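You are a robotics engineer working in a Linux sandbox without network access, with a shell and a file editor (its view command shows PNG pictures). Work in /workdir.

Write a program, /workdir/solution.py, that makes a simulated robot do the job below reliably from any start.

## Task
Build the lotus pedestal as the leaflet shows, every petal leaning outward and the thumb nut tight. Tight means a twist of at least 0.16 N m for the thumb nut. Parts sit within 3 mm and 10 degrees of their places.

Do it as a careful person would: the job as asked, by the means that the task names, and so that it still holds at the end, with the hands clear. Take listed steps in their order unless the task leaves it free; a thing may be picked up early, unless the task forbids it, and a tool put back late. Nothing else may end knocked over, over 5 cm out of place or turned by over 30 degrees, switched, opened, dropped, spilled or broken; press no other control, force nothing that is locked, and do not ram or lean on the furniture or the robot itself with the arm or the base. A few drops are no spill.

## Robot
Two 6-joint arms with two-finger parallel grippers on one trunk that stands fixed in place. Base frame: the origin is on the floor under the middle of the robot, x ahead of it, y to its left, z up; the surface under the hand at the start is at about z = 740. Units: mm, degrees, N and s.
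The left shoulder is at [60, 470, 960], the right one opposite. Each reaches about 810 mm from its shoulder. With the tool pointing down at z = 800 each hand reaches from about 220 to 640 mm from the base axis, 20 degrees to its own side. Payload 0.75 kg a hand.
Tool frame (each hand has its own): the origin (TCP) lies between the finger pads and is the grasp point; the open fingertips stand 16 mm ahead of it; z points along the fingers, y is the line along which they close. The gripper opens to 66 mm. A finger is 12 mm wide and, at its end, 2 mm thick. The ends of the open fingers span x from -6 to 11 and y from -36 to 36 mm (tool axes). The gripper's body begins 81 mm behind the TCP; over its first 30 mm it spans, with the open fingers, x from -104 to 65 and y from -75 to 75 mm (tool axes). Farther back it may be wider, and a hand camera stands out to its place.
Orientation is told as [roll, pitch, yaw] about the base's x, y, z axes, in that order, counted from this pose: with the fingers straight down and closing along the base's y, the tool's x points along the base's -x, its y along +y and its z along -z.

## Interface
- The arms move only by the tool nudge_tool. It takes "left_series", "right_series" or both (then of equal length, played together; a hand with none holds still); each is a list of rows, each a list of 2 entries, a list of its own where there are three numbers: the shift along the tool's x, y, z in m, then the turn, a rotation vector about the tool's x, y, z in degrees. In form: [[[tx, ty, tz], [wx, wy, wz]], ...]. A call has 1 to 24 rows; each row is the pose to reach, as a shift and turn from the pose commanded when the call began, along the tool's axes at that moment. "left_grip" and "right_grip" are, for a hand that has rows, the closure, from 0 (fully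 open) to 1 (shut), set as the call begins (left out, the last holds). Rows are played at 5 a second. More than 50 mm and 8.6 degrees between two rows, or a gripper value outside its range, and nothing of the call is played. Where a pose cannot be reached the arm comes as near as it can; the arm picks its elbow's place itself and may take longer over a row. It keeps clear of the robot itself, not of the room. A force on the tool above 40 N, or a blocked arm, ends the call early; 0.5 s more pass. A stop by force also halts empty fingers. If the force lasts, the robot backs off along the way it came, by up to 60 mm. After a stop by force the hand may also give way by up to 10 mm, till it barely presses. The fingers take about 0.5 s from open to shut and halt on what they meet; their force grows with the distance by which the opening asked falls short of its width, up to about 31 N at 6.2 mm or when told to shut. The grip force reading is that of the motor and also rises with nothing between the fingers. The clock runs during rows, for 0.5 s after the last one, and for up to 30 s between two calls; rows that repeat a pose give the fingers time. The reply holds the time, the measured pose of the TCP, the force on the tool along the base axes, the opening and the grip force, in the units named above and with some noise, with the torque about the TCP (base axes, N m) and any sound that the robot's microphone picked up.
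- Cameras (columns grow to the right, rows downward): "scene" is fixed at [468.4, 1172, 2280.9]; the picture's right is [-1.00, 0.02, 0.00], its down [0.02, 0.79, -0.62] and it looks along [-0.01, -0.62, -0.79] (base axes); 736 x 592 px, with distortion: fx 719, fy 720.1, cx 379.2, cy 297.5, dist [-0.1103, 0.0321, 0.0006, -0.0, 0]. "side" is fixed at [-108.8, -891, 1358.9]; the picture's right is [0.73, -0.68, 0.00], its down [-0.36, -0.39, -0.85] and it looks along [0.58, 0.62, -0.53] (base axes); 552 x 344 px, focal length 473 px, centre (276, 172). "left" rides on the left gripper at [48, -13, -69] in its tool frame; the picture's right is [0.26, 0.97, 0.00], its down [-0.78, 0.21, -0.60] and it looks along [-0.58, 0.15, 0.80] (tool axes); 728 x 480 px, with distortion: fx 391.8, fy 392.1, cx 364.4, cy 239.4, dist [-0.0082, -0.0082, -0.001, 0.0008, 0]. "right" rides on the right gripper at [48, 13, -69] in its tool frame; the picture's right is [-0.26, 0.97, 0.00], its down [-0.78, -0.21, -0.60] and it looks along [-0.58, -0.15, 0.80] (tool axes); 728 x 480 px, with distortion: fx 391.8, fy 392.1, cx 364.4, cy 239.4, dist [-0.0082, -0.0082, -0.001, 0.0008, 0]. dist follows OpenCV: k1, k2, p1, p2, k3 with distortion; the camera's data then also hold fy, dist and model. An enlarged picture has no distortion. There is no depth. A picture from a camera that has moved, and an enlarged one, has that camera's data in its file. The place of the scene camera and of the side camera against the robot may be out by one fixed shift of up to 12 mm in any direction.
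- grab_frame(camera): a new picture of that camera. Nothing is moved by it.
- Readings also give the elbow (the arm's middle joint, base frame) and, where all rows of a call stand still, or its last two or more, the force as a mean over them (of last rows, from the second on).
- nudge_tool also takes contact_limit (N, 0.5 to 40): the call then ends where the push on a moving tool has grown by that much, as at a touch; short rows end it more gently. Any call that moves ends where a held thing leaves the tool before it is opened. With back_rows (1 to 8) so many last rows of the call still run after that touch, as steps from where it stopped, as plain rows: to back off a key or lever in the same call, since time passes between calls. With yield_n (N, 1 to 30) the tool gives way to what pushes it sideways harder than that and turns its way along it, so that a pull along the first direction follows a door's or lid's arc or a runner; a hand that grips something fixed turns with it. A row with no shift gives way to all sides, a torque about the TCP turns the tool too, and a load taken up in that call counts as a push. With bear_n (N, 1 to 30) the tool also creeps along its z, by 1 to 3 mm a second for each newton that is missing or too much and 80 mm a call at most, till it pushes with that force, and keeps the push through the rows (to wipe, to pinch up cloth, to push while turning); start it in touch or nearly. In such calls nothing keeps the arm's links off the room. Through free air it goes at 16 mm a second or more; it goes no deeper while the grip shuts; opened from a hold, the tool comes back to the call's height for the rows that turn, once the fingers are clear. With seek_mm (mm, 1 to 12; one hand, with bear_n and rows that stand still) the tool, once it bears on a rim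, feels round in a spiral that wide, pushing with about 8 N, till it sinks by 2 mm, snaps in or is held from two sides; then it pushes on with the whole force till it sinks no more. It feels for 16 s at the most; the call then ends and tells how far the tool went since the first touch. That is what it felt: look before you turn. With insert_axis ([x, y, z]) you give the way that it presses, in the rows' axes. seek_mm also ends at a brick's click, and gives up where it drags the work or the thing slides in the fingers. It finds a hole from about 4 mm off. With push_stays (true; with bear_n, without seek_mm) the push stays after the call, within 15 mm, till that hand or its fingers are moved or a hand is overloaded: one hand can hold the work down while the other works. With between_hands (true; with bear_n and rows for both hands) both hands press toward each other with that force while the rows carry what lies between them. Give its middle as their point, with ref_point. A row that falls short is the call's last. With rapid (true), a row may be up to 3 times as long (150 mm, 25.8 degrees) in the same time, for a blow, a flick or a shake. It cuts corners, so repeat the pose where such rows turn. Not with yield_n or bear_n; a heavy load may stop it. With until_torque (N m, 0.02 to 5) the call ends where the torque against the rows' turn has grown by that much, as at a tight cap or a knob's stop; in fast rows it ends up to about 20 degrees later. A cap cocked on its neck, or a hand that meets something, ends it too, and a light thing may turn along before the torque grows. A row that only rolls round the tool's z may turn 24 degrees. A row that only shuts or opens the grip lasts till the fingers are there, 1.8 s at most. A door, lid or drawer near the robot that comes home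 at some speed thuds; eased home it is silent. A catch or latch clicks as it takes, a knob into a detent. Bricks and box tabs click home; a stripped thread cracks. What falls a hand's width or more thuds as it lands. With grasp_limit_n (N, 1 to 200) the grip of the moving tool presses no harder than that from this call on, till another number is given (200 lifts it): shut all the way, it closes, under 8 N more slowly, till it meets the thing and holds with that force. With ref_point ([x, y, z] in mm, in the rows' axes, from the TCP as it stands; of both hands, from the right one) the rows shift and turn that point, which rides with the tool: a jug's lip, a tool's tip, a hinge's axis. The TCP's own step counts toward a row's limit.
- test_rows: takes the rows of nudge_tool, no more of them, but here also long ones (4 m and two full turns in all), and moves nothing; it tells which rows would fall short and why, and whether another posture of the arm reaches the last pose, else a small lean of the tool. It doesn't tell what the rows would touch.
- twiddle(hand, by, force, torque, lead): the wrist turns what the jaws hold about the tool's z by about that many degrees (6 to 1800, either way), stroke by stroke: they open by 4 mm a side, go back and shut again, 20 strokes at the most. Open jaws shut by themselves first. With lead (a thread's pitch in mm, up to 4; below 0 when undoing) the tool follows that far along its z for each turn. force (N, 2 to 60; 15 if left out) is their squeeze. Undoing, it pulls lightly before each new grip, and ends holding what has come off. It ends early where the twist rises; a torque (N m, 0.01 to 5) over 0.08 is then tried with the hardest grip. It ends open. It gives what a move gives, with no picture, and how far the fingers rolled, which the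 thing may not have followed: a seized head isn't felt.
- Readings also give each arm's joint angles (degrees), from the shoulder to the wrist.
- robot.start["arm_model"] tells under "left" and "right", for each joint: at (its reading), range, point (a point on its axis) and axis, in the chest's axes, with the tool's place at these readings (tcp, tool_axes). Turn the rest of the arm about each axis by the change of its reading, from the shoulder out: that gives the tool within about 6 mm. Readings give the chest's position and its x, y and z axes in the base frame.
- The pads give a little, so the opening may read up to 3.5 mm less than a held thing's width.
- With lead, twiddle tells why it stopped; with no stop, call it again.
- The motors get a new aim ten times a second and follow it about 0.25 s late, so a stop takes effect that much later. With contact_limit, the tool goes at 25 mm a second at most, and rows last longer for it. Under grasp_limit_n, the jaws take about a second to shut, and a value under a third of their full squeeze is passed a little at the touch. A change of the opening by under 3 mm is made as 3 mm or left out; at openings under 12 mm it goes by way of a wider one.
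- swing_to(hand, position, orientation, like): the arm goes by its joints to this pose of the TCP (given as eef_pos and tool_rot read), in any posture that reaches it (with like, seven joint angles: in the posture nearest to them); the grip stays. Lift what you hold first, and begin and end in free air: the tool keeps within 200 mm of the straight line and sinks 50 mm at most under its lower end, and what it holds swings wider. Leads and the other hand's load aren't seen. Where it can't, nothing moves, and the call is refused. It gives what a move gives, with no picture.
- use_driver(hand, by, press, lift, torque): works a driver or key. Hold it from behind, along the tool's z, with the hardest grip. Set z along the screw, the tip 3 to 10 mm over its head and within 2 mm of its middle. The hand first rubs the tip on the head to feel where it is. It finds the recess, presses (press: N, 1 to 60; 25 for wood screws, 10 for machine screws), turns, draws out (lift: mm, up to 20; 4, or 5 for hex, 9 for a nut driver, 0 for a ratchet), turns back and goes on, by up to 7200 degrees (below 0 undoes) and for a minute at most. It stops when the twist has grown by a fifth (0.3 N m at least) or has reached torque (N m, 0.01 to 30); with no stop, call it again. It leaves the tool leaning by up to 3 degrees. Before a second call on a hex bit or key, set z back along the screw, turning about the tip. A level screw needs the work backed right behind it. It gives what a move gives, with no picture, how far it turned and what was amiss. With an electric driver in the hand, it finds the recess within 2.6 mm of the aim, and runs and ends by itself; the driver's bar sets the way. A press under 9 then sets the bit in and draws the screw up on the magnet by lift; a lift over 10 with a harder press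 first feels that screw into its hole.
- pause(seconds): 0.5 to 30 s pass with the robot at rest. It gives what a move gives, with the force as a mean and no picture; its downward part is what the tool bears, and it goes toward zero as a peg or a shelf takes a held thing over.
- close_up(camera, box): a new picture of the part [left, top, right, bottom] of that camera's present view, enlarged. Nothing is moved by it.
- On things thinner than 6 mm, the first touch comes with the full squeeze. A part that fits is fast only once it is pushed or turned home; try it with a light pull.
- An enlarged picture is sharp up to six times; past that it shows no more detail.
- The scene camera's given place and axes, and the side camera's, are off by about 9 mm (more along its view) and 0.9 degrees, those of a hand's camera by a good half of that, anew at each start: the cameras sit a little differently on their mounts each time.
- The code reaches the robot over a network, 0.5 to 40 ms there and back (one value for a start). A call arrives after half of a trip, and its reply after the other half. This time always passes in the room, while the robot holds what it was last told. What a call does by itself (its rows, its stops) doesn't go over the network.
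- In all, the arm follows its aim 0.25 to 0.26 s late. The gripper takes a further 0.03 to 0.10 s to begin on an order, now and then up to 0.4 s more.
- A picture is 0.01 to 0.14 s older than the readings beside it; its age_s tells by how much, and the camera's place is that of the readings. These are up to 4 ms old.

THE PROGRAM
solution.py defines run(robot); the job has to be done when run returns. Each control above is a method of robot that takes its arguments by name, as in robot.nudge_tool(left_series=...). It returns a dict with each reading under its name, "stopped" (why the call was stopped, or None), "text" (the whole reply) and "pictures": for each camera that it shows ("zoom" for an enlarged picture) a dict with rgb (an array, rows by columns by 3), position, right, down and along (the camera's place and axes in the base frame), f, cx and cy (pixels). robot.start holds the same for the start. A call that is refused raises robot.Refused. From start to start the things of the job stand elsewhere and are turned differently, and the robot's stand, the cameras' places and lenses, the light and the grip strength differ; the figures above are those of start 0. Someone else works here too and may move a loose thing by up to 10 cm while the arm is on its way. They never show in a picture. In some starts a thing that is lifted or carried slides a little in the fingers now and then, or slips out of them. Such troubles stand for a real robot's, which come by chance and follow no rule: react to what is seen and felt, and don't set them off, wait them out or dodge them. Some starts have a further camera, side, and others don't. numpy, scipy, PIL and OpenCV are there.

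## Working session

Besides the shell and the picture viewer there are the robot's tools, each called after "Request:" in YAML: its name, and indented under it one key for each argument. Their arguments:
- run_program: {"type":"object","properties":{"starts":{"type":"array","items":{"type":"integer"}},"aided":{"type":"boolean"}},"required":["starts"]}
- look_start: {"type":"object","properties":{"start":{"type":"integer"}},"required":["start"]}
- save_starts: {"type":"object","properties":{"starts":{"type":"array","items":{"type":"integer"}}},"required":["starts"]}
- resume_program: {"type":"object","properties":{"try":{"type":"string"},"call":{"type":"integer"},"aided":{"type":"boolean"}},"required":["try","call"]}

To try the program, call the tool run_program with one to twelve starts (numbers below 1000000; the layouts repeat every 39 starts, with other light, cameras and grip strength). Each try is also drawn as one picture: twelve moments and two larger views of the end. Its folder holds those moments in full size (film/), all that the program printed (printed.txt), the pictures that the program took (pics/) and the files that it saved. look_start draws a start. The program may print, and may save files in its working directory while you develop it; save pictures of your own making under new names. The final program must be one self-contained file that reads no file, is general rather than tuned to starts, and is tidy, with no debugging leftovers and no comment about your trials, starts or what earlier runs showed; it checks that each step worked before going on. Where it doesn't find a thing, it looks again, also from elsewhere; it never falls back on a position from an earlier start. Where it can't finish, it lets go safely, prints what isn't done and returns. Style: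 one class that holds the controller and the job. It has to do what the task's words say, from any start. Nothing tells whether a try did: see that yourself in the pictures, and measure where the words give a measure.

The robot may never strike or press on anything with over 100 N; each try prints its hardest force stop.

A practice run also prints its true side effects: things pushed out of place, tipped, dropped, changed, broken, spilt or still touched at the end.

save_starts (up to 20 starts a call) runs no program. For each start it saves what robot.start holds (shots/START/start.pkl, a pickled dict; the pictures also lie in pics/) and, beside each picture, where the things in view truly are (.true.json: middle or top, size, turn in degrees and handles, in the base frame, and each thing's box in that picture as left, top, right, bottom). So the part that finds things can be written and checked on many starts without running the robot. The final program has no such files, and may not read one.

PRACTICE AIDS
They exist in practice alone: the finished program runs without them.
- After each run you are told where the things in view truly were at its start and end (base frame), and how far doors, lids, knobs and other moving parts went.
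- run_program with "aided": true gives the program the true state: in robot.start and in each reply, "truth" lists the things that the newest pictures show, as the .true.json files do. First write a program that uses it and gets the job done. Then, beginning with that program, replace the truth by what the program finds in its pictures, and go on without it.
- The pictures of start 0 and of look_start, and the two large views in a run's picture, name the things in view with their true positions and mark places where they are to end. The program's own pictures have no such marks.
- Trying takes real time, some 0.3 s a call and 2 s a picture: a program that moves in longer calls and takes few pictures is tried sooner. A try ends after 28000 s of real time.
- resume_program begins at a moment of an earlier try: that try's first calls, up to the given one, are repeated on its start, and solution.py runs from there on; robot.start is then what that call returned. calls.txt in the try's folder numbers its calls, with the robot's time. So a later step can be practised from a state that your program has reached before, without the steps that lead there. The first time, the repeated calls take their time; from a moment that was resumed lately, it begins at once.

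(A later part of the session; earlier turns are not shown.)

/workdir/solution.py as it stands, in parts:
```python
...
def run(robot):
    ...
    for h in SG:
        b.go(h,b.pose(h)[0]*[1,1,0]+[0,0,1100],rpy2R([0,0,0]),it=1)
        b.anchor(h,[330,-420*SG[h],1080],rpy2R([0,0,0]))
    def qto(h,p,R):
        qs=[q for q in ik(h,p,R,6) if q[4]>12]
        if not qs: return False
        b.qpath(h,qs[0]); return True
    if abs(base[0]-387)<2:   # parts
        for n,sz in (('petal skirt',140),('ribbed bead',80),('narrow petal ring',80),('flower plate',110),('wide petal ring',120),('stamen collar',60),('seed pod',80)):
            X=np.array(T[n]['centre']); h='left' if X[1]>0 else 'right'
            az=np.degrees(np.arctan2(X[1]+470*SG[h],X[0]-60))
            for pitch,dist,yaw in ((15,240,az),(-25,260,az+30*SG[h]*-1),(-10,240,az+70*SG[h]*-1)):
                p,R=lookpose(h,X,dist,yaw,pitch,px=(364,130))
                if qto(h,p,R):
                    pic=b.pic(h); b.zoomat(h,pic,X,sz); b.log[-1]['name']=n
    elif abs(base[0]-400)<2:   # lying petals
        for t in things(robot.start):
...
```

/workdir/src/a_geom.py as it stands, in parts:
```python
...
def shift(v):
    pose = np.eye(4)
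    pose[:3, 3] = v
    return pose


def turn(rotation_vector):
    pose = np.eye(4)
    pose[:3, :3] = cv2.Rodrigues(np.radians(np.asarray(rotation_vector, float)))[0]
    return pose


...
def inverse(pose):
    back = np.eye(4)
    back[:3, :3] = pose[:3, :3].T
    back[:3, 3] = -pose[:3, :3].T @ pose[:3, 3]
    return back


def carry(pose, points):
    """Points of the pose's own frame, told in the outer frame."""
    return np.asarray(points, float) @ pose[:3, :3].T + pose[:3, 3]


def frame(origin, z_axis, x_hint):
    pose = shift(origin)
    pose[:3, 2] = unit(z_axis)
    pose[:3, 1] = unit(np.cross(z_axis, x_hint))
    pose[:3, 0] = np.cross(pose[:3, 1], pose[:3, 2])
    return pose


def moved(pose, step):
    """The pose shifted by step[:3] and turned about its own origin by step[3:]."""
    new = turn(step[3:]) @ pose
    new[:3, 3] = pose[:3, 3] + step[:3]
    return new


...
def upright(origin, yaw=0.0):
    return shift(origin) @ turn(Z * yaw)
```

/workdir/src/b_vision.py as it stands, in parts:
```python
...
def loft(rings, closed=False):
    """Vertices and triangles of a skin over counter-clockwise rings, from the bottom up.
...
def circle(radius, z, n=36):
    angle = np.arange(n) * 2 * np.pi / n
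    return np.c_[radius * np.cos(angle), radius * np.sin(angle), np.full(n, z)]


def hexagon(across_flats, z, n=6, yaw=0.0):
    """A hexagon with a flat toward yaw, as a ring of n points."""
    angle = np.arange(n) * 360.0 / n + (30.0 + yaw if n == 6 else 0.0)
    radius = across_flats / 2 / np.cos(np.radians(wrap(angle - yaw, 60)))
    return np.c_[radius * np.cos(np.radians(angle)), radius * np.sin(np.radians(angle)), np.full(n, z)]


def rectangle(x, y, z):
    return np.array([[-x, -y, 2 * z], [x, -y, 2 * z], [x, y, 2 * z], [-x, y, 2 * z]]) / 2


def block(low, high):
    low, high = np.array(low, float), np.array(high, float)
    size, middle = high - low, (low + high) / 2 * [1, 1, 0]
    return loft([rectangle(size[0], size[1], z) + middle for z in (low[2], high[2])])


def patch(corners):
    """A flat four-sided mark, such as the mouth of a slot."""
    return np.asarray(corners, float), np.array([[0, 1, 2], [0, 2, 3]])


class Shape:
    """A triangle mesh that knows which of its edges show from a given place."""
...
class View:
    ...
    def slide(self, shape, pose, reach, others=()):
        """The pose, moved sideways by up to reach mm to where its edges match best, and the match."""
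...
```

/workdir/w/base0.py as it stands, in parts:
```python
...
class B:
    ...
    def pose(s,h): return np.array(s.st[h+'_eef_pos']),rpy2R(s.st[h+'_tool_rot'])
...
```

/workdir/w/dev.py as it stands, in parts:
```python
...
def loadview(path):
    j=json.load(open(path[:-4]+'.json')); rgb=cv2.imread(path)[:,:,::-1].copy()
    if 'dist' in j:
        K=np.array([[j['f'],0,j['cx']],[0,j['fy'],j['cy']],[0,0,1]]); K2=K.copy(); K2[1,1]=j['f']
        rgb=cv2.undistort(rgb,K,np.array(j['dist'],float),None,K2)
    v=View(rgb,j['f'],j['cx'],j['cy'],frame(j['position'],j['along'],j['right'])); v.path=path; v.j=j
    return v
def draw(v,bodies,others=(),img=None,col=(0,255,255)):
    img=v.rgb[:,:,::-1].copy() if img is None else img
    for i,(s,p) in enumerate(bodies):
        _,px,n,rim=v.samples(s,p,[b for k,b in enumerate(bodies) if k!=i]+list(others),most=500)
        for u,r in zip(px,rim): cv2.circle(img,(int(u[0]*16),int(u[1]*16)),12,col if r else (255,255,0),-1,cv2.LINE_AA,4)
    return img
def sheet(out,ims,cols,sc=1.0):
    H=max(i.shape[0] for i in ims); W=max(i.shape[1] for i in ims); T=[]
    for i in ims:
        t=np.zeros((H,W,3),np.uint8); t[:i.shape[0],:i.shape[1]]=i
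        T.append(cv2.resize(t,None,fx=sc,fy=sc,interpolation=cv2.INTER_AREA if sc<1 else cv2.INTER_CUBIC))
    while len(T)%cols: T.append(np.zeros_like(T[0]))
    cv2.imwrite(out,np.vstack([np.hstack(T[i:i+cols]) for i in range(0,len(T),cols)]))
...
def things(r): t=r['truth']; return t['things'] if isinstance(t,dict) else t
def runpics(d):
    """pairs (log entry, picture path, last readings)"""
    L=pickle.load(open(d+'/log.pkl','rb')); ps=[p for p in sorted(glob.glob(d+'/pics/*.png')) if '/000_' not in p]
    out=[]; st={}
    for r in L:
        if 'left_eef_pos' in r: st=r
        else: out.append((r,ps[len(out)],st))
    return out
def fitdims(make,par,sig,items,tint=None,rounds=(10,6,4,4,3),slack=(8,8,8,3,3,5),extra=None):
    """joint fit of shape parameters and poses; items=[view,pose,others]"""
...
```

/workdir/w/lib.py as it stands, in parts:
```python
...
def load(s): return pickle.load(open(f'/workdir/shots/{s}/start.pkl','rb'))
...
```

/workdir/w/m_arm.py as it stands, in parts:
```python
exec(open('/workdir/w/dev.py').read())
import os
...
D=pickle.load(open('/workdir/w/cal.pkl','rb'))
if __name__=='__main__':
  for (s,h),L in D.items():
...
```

View /workdir/w/a.png

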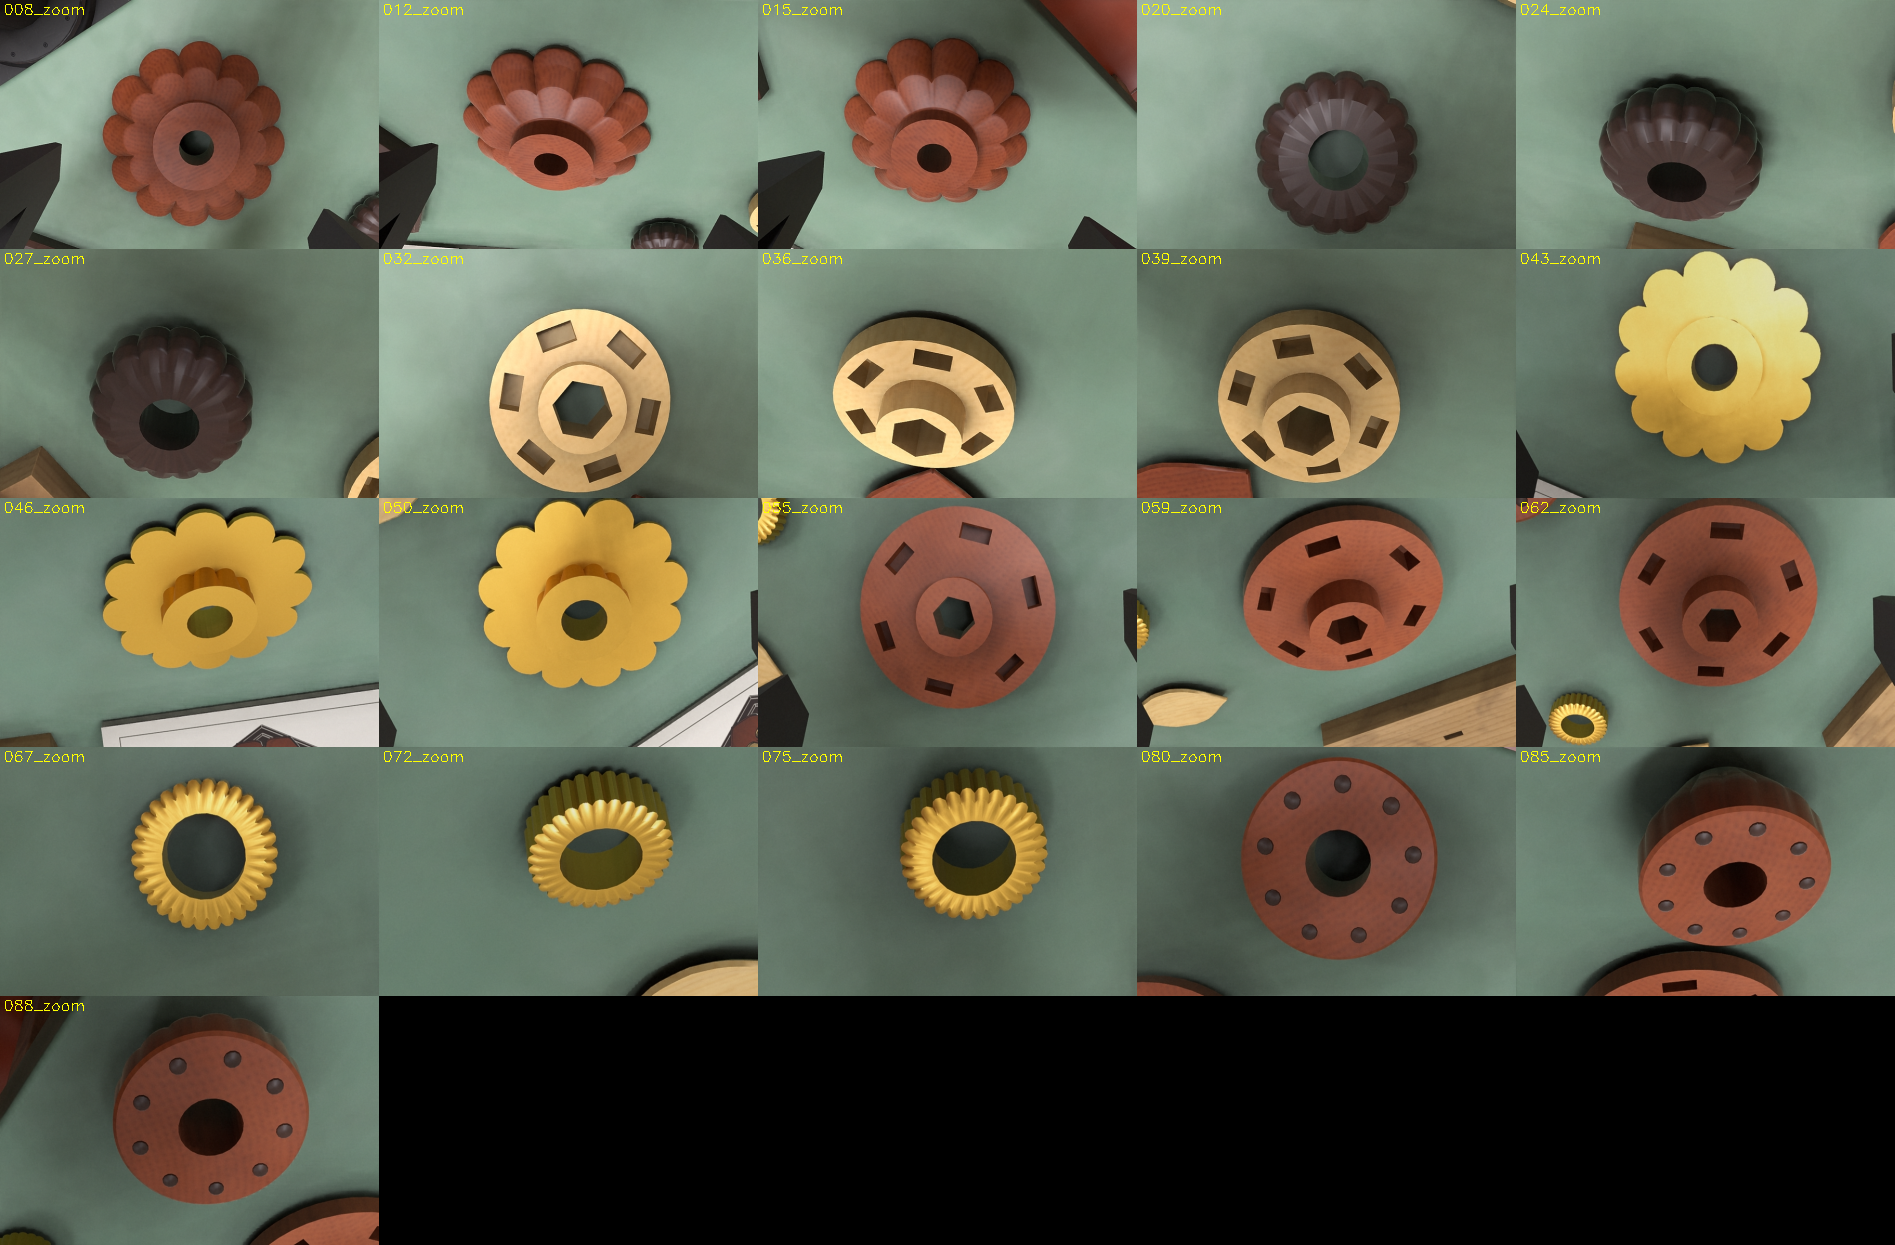

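```bash
cd /workdir && cat > w/m_round.py <<'E'
exec(open('/workdir/w/dev.py').read())
def lobed(radius,z,lobes,depth,n=72):
    ring=circle(radius,z,n); a=np.arange(n)*2*np.pi/n
    ring[:,:2]*=(1-depth*(1-np.abs(np.cos(lobes*a/2))))[:,None]; return ring
def ring(p,yaw):
    R,h,rh,H,af,rs,w,d=p
    body=loft([circle(R,0),circle(R,h),circle(rh,h),circle(rh,H),hexagon(af,H,36,yaw),hexagon(af,0,36,yaw)],closed=True)
    return Shape(body,*[patch(carry(turn(Z*60*k),rectangle(d,w,h+0.02)+X*rs)) for k in range(6)])
M={
'petal skirt':(lambda p:Shape(loft([lobed(p[0],0,12,p[1]),lobed(p[0],p[2],12,p[1]),lobed(p[3],p[4],12,p[1]),lobed(p[5],p[6],12,p[1]),circle(p[7],p[6],72),circle(p[7],p[8],72),circle(p[9],p[8],72),circle(p[9],0,72)],True),crease=62),[56,.12,3,42,16,28,22,24,30,10],[.3,.05,2,3,3,2,2,2,.3,1],30),
'ribbed bead':(lambda p:Shape(loft([circle(p[0],0),circle(p[1],p[2]),circle(p[3],11),circle(p[1],22-p[2]),circle(p[0],22),circle(p[4],22),circle(p[4],0)],True),crease=62),[18,24,4.5,26.5,10],[2,2,1,1,1],0),
'flower plate':(lambda p:Shape(loft([lobed(p[0],0,12,p[1]),lobed(p[0],p[2],12,p[1]),circle(p[3],p[2],72),circle(p[3],p[4],72),circle(p[5],p[4],72),circle(p[5],0,72)],True),crease=62),[45,.16,4,20,17,10],[.3,.05,2,2,.3,1],30),
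'wide petal ring':(lambda p:ring(p,0),[46,12,17,28,17,36,14,7],[.2,2,2,.3,1,2,1,1],60),
'narrow petal ring':(lambda p:ring(p,30),[30,12,14,26,17,22.5,11.5,6.2],[.2,2,2,.3,1,2,1,1],60),
'stamen collar':(lambda p:Shape(loft([circle(p[0],0),circle(p[0],p[1]),circle(p[2],p[3]),circle(p[4],p[3]),circle(p[4],0)],True),crease=62),[16.7,9,13,12,10],[.5,1,2,.3,1],0),
'seed pod':(lambda p:Shape(loft([circle(p[0],0),circle(p[1],p[2]),circle(p[3],p[4]),circle(p[3],p[5]),circle(p[6],p[5]),circle(p[6],0)],True),crease=62),[15,24,15,29,28,32,10],[3,3,3,.3,2,.5,1],0),
}
if __name__=='__main__':
  items={}
  for r,p,st in runpics('/workdir/runs/009_start26'):
    if 'name' not in r: continue
    n=r['name']; t=[t for t in things(st)+things(r if 'truth' in r else st) if t['name']==n][0]; make,par,sig,per=M[n]; S=make(par)
    v=loadview(p); best=None
    for yaw in (np.arange(0,per,per/6) if per else [0]):
        P1,sc=v.slide(S,upright([*t['centre'][:2],740],yaw),22); f=v.fit(S,P1,[20,20,20,4,4,6],reaches=(24,12,6))
        if best is None or f.support>best.support: best=f
    items.setdefault(n,[]).append([v,best.pose,()])
  ims=[]
  for n,it in items.items():
    make,par,sig,per=M[n]
    par,sd,sup=fitdims(make,par,sig,it,rounds=(20,14,10,6,4,4),slack=(20,20,20,4,4,6)); print(n,par,sd,sup)
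    ims+=[draw(v,[(make(par),p)]) for v,p,_ in it]
  sheet('/workdir/w/a.png',ims,5,0.54)
E
python3 w/m_round.py
```

```text
petal skirt [56.26  0.1   3.45 41.78 14.91 28.   18.1  24.27 29.56  9.66] [0.27 0.   0.26 1.81 1.36 2.   0.18 0.12 0.18 0.06] [0.86 0.81 0.74]
ribbed bead [18.   25.01  4.6  26.67  9.58] [2.   0.17 0.18 0.2  0.08] [0.64 0.7  0.65]
narrow petal ring [30.19 13.3  14.1  25.44 16.75 23.1  11.76  6.53] [0.17 0.1  0.08 0.16 0.1  0.13 0.08 0.05] [0.95 0.87 0.83]
flower plate [45.15  0.12  5.65 19.93 16.58  9.55] [0.28 0.   0.08 0.13 0.12 0.06] [0.77 0.7  0.65]
wide petal ring [46.19 13.21 17.06 27.31 16.63 36.07 13.66  6.44] [0.19 0.11 0.07 0.15 0.09 0.15 0.08 0.05] [0.97 0.86 0.83]
stamen collar [16.9  10.79 13.   11.85  9.63] [0.29 0.19 2.   0.21 0.17] [0.67 0.68 0.65]
seed pod [16.77 22.22  8.38 28.89 29.34 32.28  9.69] [0.41 0.31 0.56 0.27 0.41 0.39 0.09] [0.95 0.69 0.64]
```

View /workdir/w/a.png

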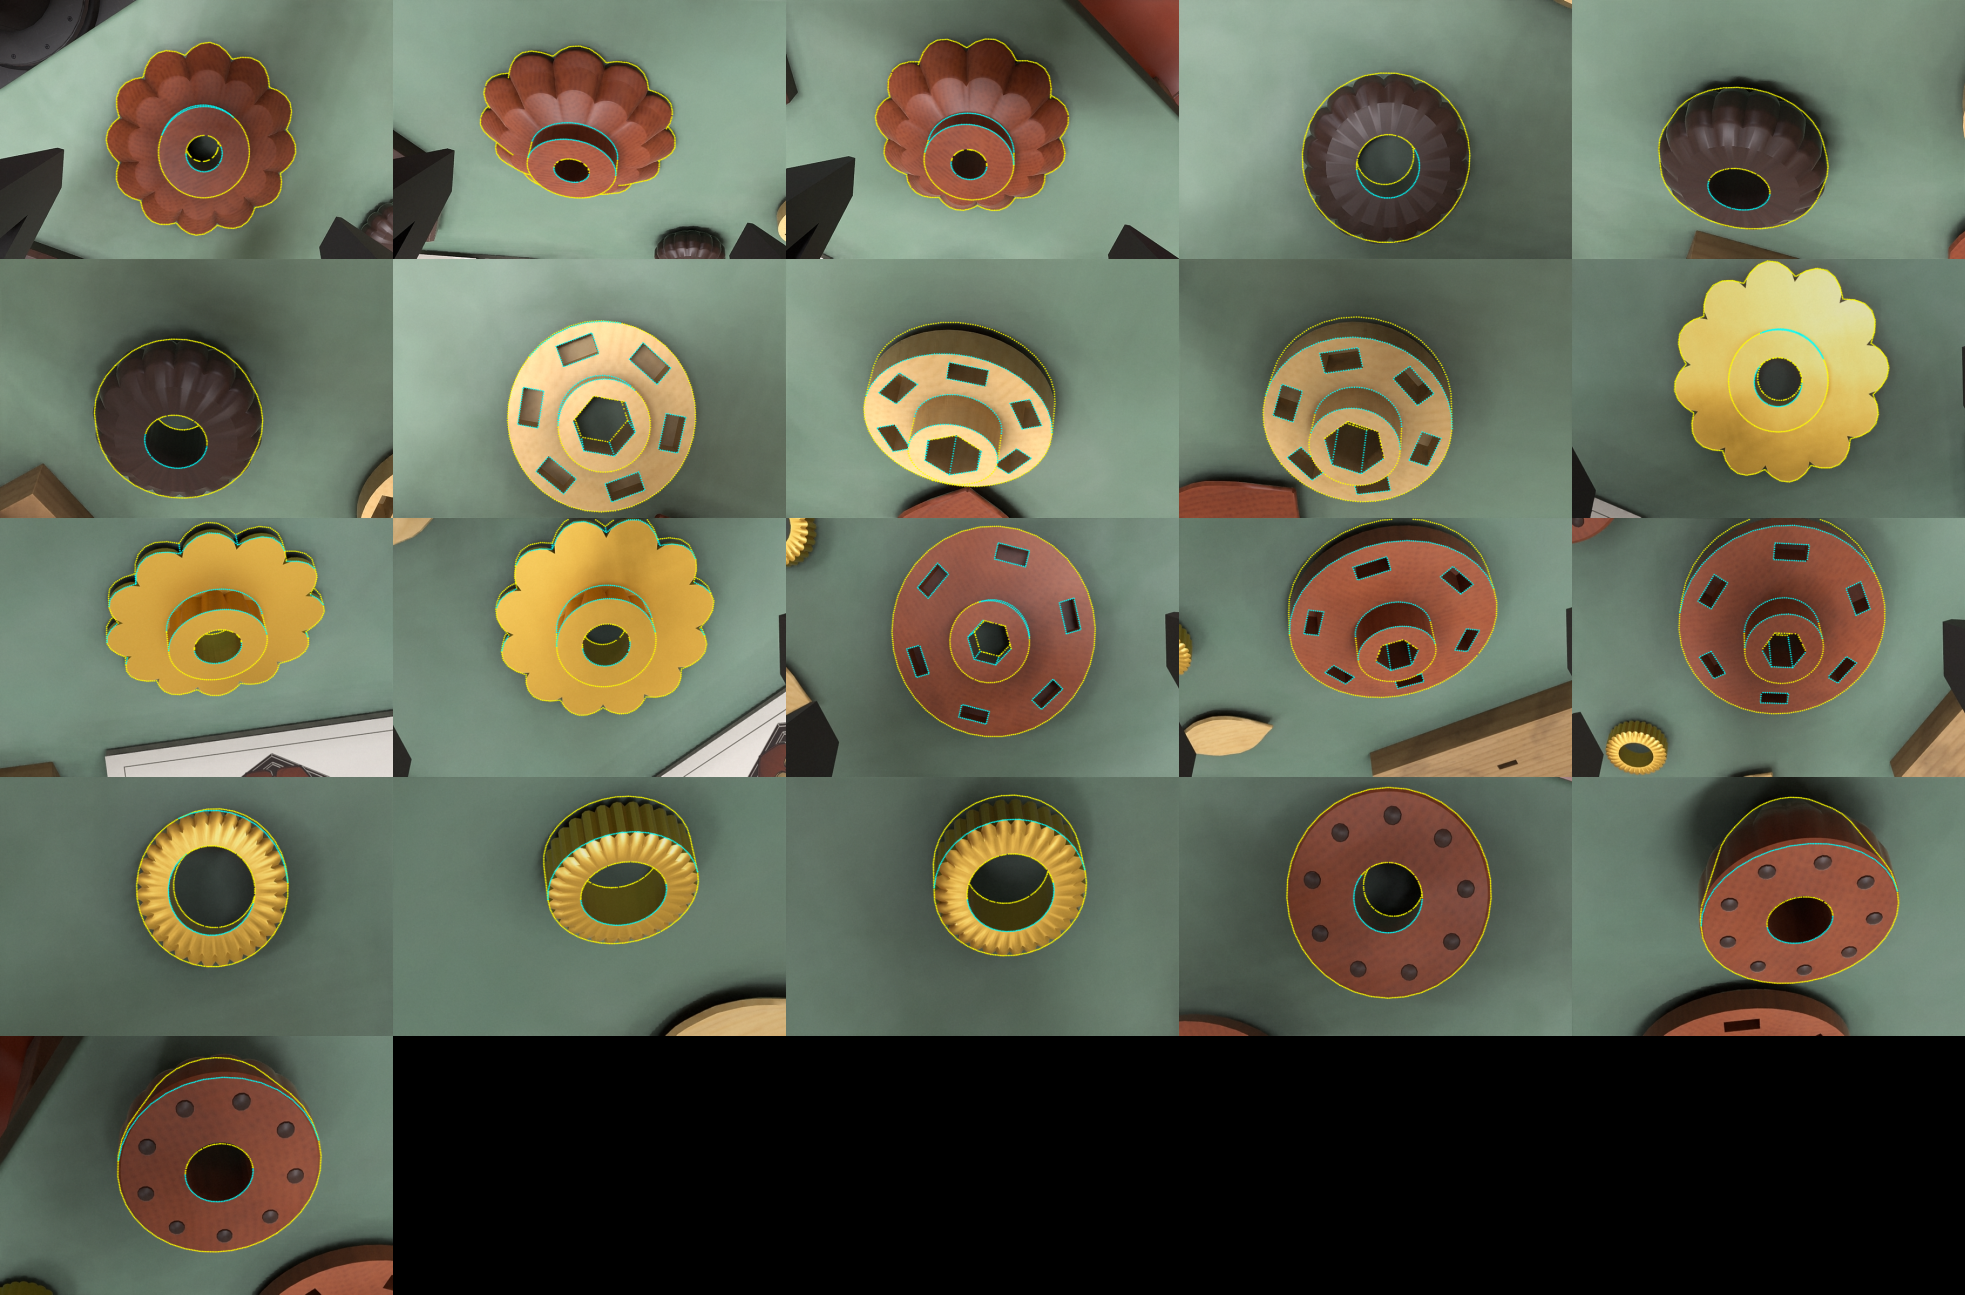

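```bash
cd /workdir && python3 - <<'E'
import cv2,numpy as np
fs=['runs/007_start11/pics/027_zoom.png','runs/007_start11/pics/034_zoom.png','runs/007_start11/pics/044_zoom.png','runs/007_start11/pics/055_zoom.png','runs/009_start25/pics/013_zoom.png','runs/009_start25/pics/067_zoom.png']
bx=[(150,150,720,450),(200,180,620,420),(170,170,620,400),(130,110,620,480),(240,0,620,370),(230,80,680,380)]
T=[]
for f,b in zip(fs,bx):
    i=cv2.imread(f)[b[1]:b[3],b[0]:b[2]]; s=min(900/i.shape[1],520/i.shape[0]); i=cv2.resize(i,None,fx=s,fy=s,interpolation=cv2.INTER_CUBIC)
    i=(255*(i/255.)**0.7).astype(np.uint8); t=np.zeros((521,901,3),np.uint8); t[:i.shape[0],:i.shape[1]]=i; T.append(t)
cv2.imwrite('w/a.png',np.vstack([np.hstack(T[k:k+2]) for k in (0,2,4)]))
E
```

```text
(no output)
```

View /workdir/w/a.png

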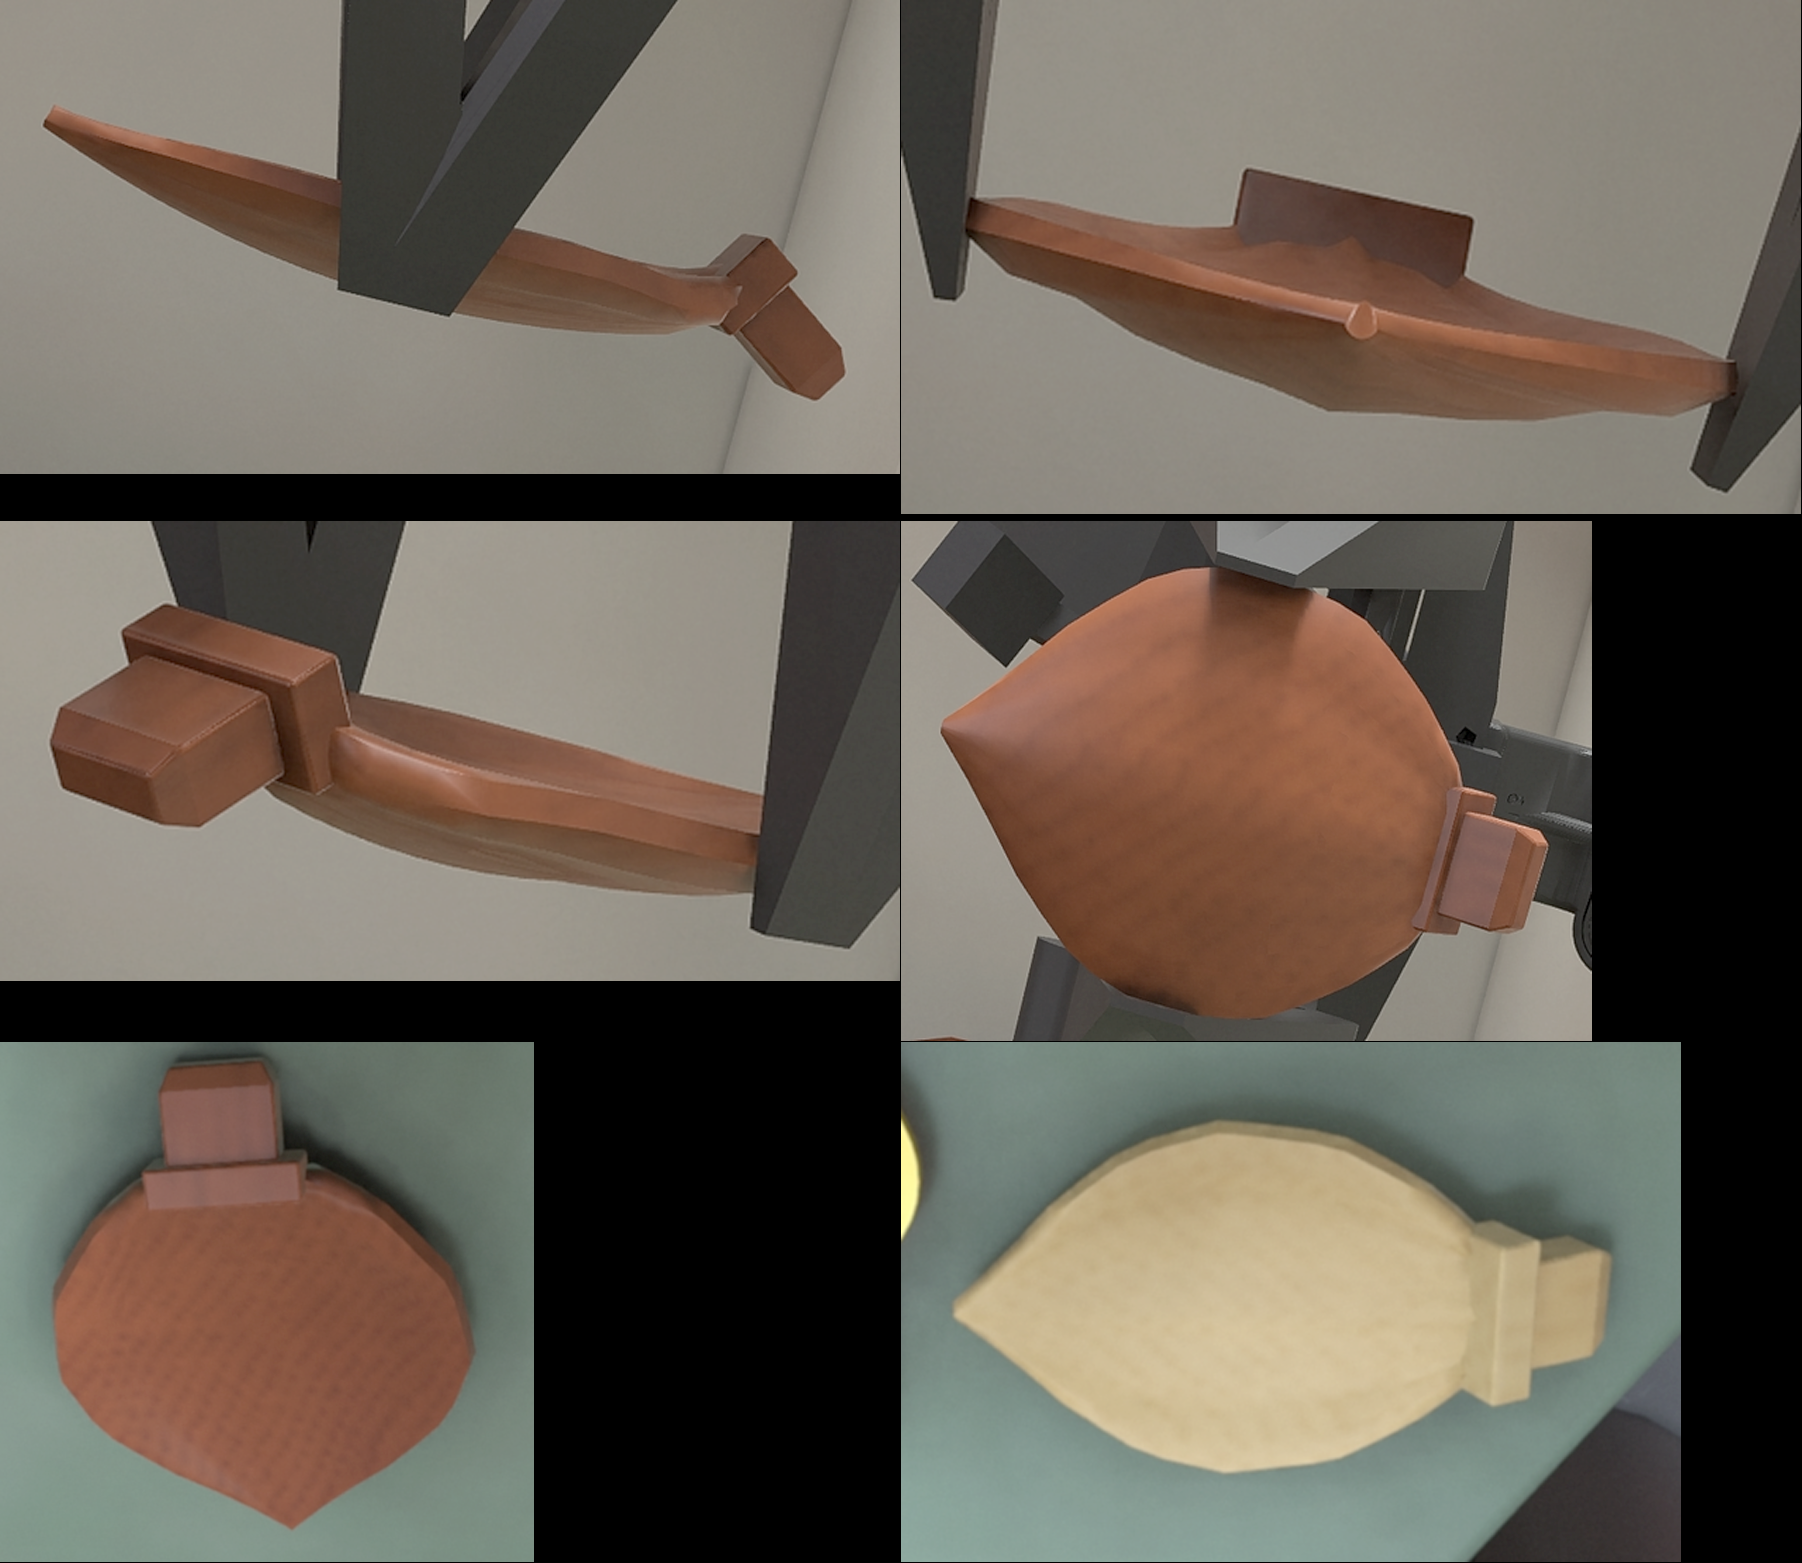

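```bash
cd /workdir && cat > w/m_petal.py <<'E'
exec(open('/workdir/w/dev.py').read())
U=np.array([0,.1,.2,.31,.42,.54,.66,.78,.89,1.])
def petal(p):
    lean,L,sx,sy,sz,tx,ty,tz,cx,cz,t=p[:11]; w=p[11:21]; e=p[21:31]; k=p[31:41]
    B=shift(Z*sz)@turn(Y*lean); rings=[]
    for u,wi,ei,ki in zip(U*L-1.5*(U==0),w,e,k):
        rings.append(carry(B,[[ei-t/2,wi,u],[ei-t/2+0.35*(ki-ei-t/2),0,u],[ei-t/2,-wi,u],[ei+t/2,-wi,u],[ki-0.3*(ki-ei-t/2),-wi/2,u],[ki,0,u],[ki-0.3*(ki-ei-t/2),wi/2,u],[ei+t/2,wi,u]]))
    return Shape(loft(rings),block([-sx/2,-sy/2,0],[sx/2,sy/2,sz]),loft([rectangle(tx-2*cx,ty-2*cx,-tz),rectangle(tx,ty,cz-tz),rectangle(tx,ty,0)]),crease=55)
P0={'large':np.r_[35,65,9.5,18,4,6,13,11,1.3,2.5,2.3,[8.5,17,23,26.5,27.5,25.5,21.5,15.5,8.5,.7],[0]*10,[2.5,4,5,5.3,5.3,5,4.5,3.7,2.6,1.2]],
    'small':np.r_[30,53,9.5,16,4,6,11,11,1.3,2.5,2.3,[7,11.5,15,17.2,18,16.7,14,10,5.5,.7],[0]*10,[2.5,3.4,4,4.3,4.3,4,3.7,3.1,2.3,1.2]]}
SIZE={'large':[43,55,68],'small':[34,36,60]}
sig=np.r_[3,3,1,1,1,.4,.5,1,.4,.7,.5,[2]*9,.3,[1]*10,[.8]*10]
def lying(S,t):
    P=upright([0,0,0],t['yaw'])@turn(Y*t['tilt']); c=(S.points.max(0)+S.points.min(0))/2
    return shift(np.array(t['centre'])-carry(P,c))@P
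def rpy(r): return turn(Z*r[2])@turn(Y*r[1])@turn(X*r[0])@np.diag([-1.,1,-1,1])
if __name__=='__main__':
  ims=[]; out={}
  for kind in P0:
    S=petal(P0[kind]); items=[]
    for r,p,st in runpics('/workdir/runs/009_start25'):
        if r.get('name')!=kind+' petal' or p[-12:-9] in('060','077'): continue
        v=loadview(p); P1,sc=v.slide(S,lying(S,r['thing']),22); f=v.fit(S,P1,[20,20,20,4,4,6],reaches=(30,16,8)); items.append([v,f.pose,()])
    if kind=='large':
      for r,p,st in runpics('/workdir/runs/007_start11'):
        if 'zoom' not in p: continue
        v=loadview(p); tool=shift(st['left_eef_pos'])@rpy(st['left_tool_rot']); best=None
        for flip in (0,180):
          B=shift(Z*4)@turn(Y*35)@shift(Z*27)
          for dz in (0,-15,15):
            P=shift(v.pose[:3,2]*dz)@tool@shift([5,0,9])@turn(Z*flip)@frame([0,0,0],X,Z)@inverse(B)
            P1,sc=v.slide(S,P,25); f=v.fit(S,P1,[20,20,20,6,6,6],reaches=(40,30,16,8),tint=lambda c:np.clip((c[...,0]/(c[...,1]+5)-1.15)/0.25,0,1))
            if best is None or f.support>best.support: best=f
        items.append([v,best.pose,()])
    def extra(p):
        V=petal(p).points; return np.r_[(V.max(0)-V.min(0)-SIZE[kind])/0.15,np.diff(p[21:31],2)/0.15,np.diff(p[31:41],3)/0.1,np.diff(p[11:21],3)/0.5,p[25]/.05]
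    par,sd,sup=fitdims(petal,P0[kind],sig,items,rounds=(20,14,10,8,6,4,4,4),slack=(20,20,20,5,5,6),extra=extra)
    print(kind,par[:11],sd[:11],par[11:21],par[21:31],par[31:],sup,sep='\n'); out[kind]=par
    ims+=[draw(v,[(petal(par),p)]) for v,p,_ in items]
  pickle.dump(out,open('/workdir/w/petal.pkl','wb'))
  sheet('/workdir/w/a.png',ims,5,0.54)
E
python3 w/m_petal.py
```

```text
large
[37.46 65.36  8.09 17.93  4.43  5.7  13.01 10.6   1.1   2.38  0.  ]
[0.17 0.12 0.04 0.05 0.03 0.04 0.04 0.03 0.03 0.1  0.02]
[ 9.08 17.97 23.14 26.22 27.41 26.93 23.59 16.9   8.6   0.6 ]
[ 1.57  1.19  0.69  0.36  0.04 -0.4  -0.99 -1.41 -1.72 -2.11]
[ 2.41  4.41  5.83  6.68  6.96  6.6   5.52  3.81  1.56 -1.21]
[0.83 0.68 0.74 0.73 0.81 0.73 0.76 0.5  0.51 0.48 0.62 0.62 0.69 0.61 0.67 0.68 0.71]
small
[35.5  52.21  8.27 15.89  4.28  5.69 10.89 10.48  1.45  2.39  2.94]
[0.45 0.18 0.18 0.08 0.05 0.14 0.07 0.08 0.11 0.17 0.08]
[ 6.46 11.61 14.8  16.84 17.79 17.4  15.42 11.32  5.91  0.71]
[ 2.87  2.24  1.55  0.84  0.06 -0.59 -1.24 -1.95 -2.72 -3.55]
[ 2.35  3.35  4.05  4.44  4.53  4.28  3.69  2.72  1.35 -0.43]
[0.76 0.83 0.78 0.77 0.75]
```

View /workdir/w/a.png

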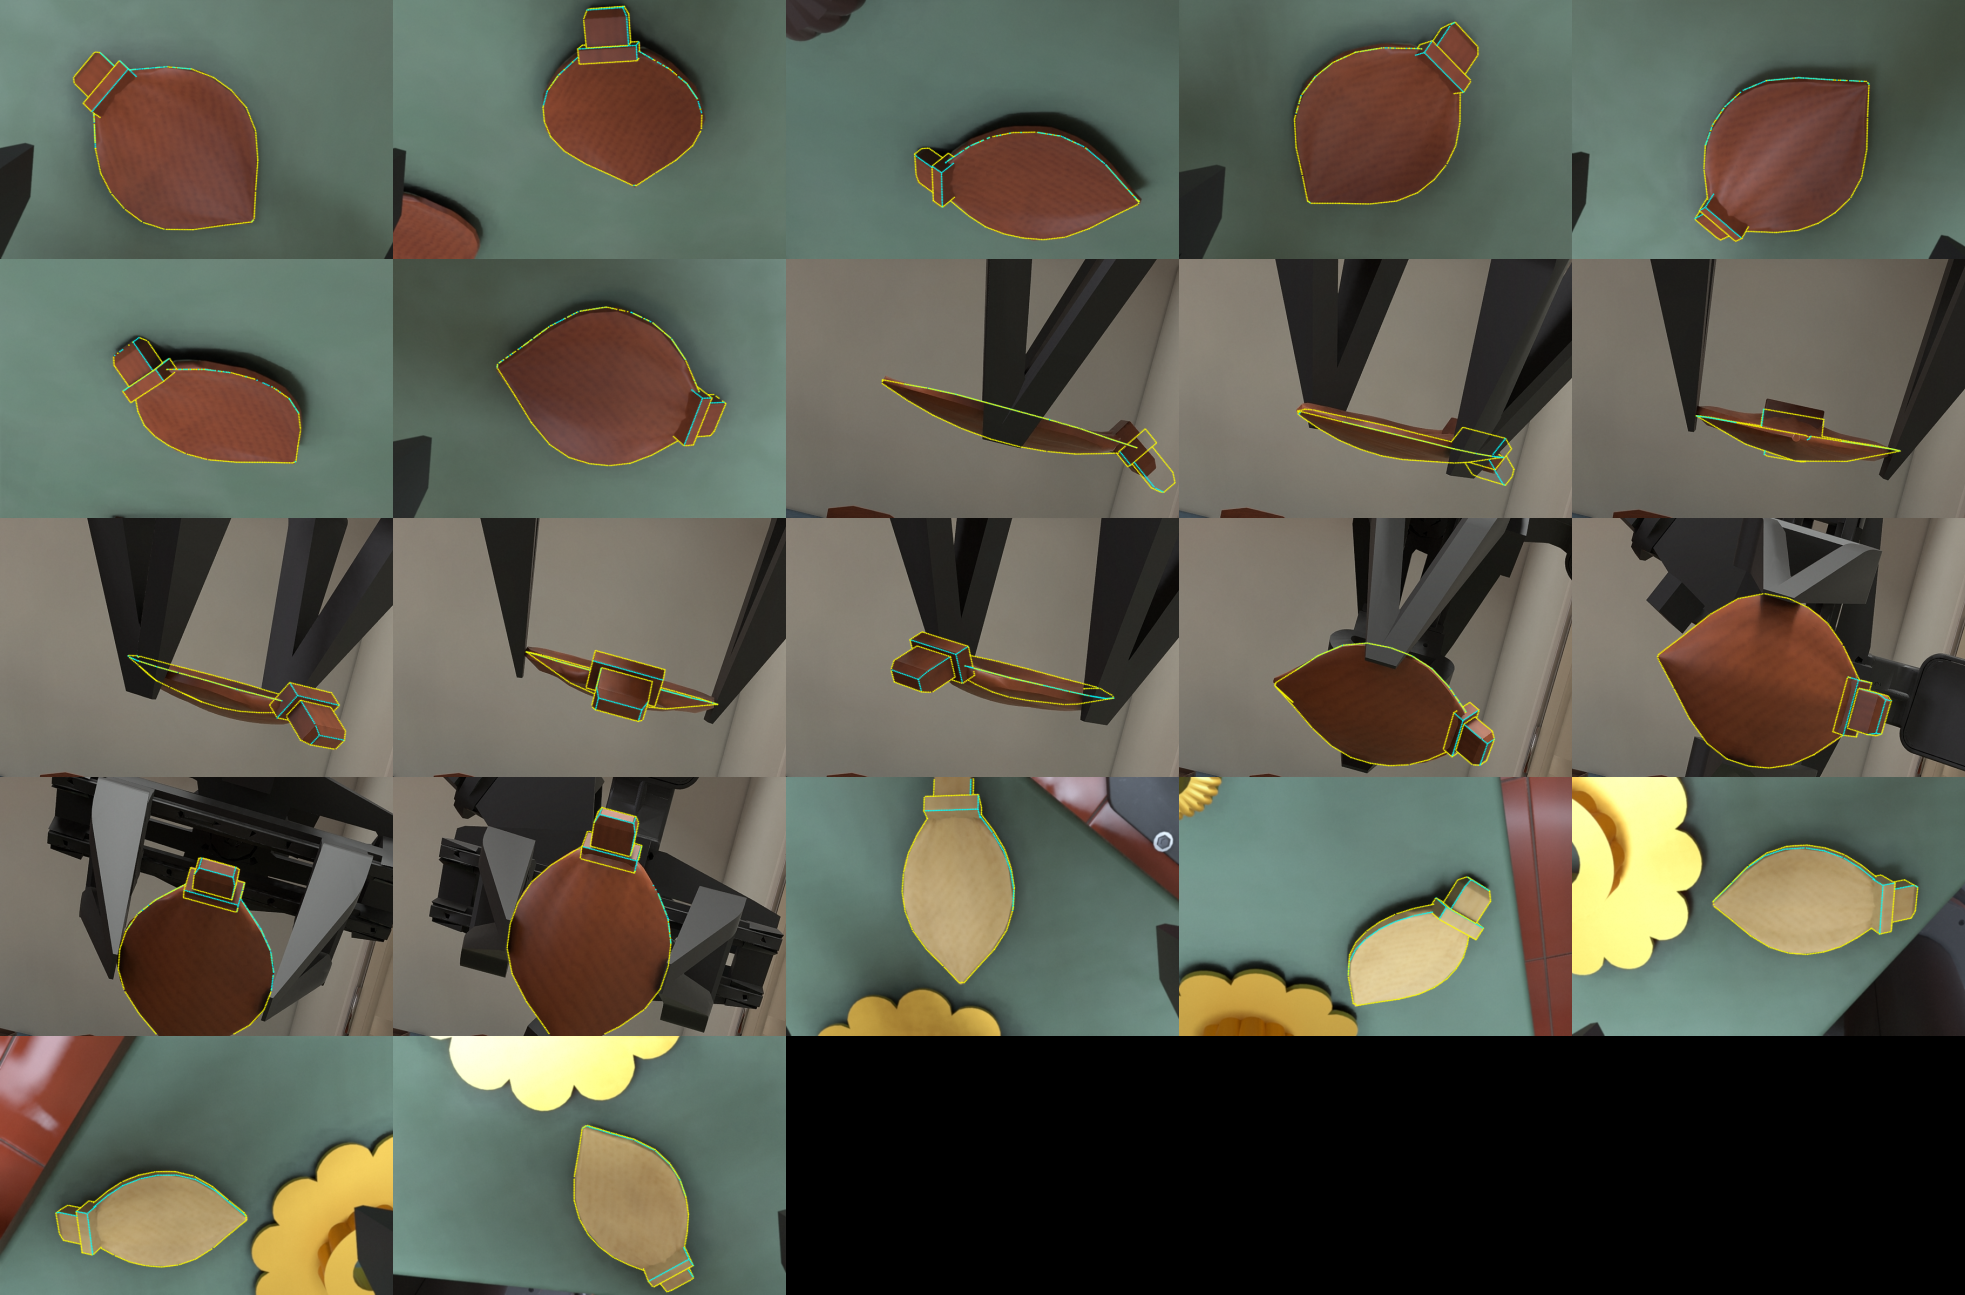

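```bash
cd /workdir && cat > w/m_petal2.py <<'E'
__name__='x'
exec(open('/workdir/w/m_petal.py').read())
out=pickle.load(open('/workdir/w/petal.pkl','rb')); ims=[]; rng=np.random.default_rng(0)
red=lambda c:np.clip((c[...,0]/(c[...,1]+5)-1.15)/0.25,0,1)
sig[10]=0.05
for kind in P0:
    par=out[kind].copy(); par[10]=2.4
    if kind=='large': par[21:31]-=0.8; par[31:]-=0.5
    S=petal(par); items=[]
    for r,p,st in runpics('/workdir/runs/009_start25'):
        if r.get('name')!=kind+' petal' or p[-12:-9] in('060','077'): continue
        v=loadview(p); P1,sc=v.slide(S,lying(S,r['thing']),22); f=v.fit(S,P1,[20,20,20,4,4,6],reaches=(30,16,8)); items.append([v,f.pose,()])
    if kind=='large':
      for r,p,st in runpics('/workdir/runs/007_start11'):
        if 'zoom' not in p: continue
        v=loadview(p); tool=shift(st['left_eef_pos'])@rpy(st['left_tool_rot']); best=None
        for k in range(40):
            B=shift(Z*4)@turn(Y*35)@shift(Z*27)
            P=tool@shift([5,0,9])@turn(Z*180*(k%2))@frame([0,0,0],X,Z)
            P=moved(P,np.r_[v.pose[:3,2]*rng.uniform(-25,25),rng.normal(0,4,3)])@inverse(B)
            if k>=20: P=moved(best.pose@B,np.r_[v.pose[:3,2]*rng.normal(0,8),rng.normal(0,3,3)])@inverse(B)
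            P1,sc=v.slide(S,P,25 if k<20 else 5); f=v.fit(S,P1,[20,20,20,6,6,6],reaches=(30,16,8,6),tint=red)
            if best is None or f.support>best.support: best=f
        items.append([v,best.pose,()])
    def extra(p):
        V=petal(p).points; return np.r_[(V.max(0)-V.min(0)-SIZE[kind])/0.2,np.diff(p[21:31],2)/0.1,np.diff(p[31:41],3)/0.1,np.diff(p[11:21],3)/0.7,(p[30]-p[22])/.05,(p[40]-p[30]-1.1)/.1]
    par,sd,sup=fitdims(petal,par,sig,items,rounds=(10,8,8,6,6,4,4,4),slack=(20,20,20,5,5,6),extra=extra)
    print(kind,par[:11],par[11:21],par[21:31],par[31:],sup,np.ptp(petal(par).points,axis=0),sep='\n'); out[kind]=par
    ims+=[draw(v,[(petal(par),p)]) for v,p,_ in items[7:]]
pickle.dump(out,open('/workdir/w/petal2.pkl','wb'))
sheet('/workdir/w/a.png',[i[60:440,90:700] for i in ims[:9]],3,1)
E
python3 w/m_petal2.py
```

```text
large
[35.02 64.89  8.18 17.86  4.39  5.79 12.87 10.43  1.15  2.26  2.52]
[ 9.13 18.   23.1  26.09 27.24 26.68 23.32 16.6   8.35  0.5 ]
[0.42 0.71 0.92 0.97 0.89 0.81 0.7  0.63 0.56 0.62]
[2.01 4.28 5.96 7.06 7.61 7.61 6.99 5.77 4.   1.73]
[0.82 0.59 0.58 0.68 0.58 0.6  0.6  0.44 0.39 0.49 0.49 0.67 0.5  0.52 0.7  0.61 0.73]
[42.87 54.47 68.36]
small
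[29.66 52.92  8.34 15.91  4.29  5.84 10.87 10.54  1.46  2.38  2.5 ]
[ 6.85 11.93 15.05 17.   17.84 17.39 15.26 11.    5.57  0.5 ]
[2.97 2.84 2.8  2.76 2.68 2.57 2.49 2.46 2.54 2.74]
[2.87 3.41 3.77 3.94 3.96 3.87 3.74 3.64 3.63 3.75]
[0.77 0.78 0.72 0.72 0.7 ]
[33.84 35.68 60.12]
```

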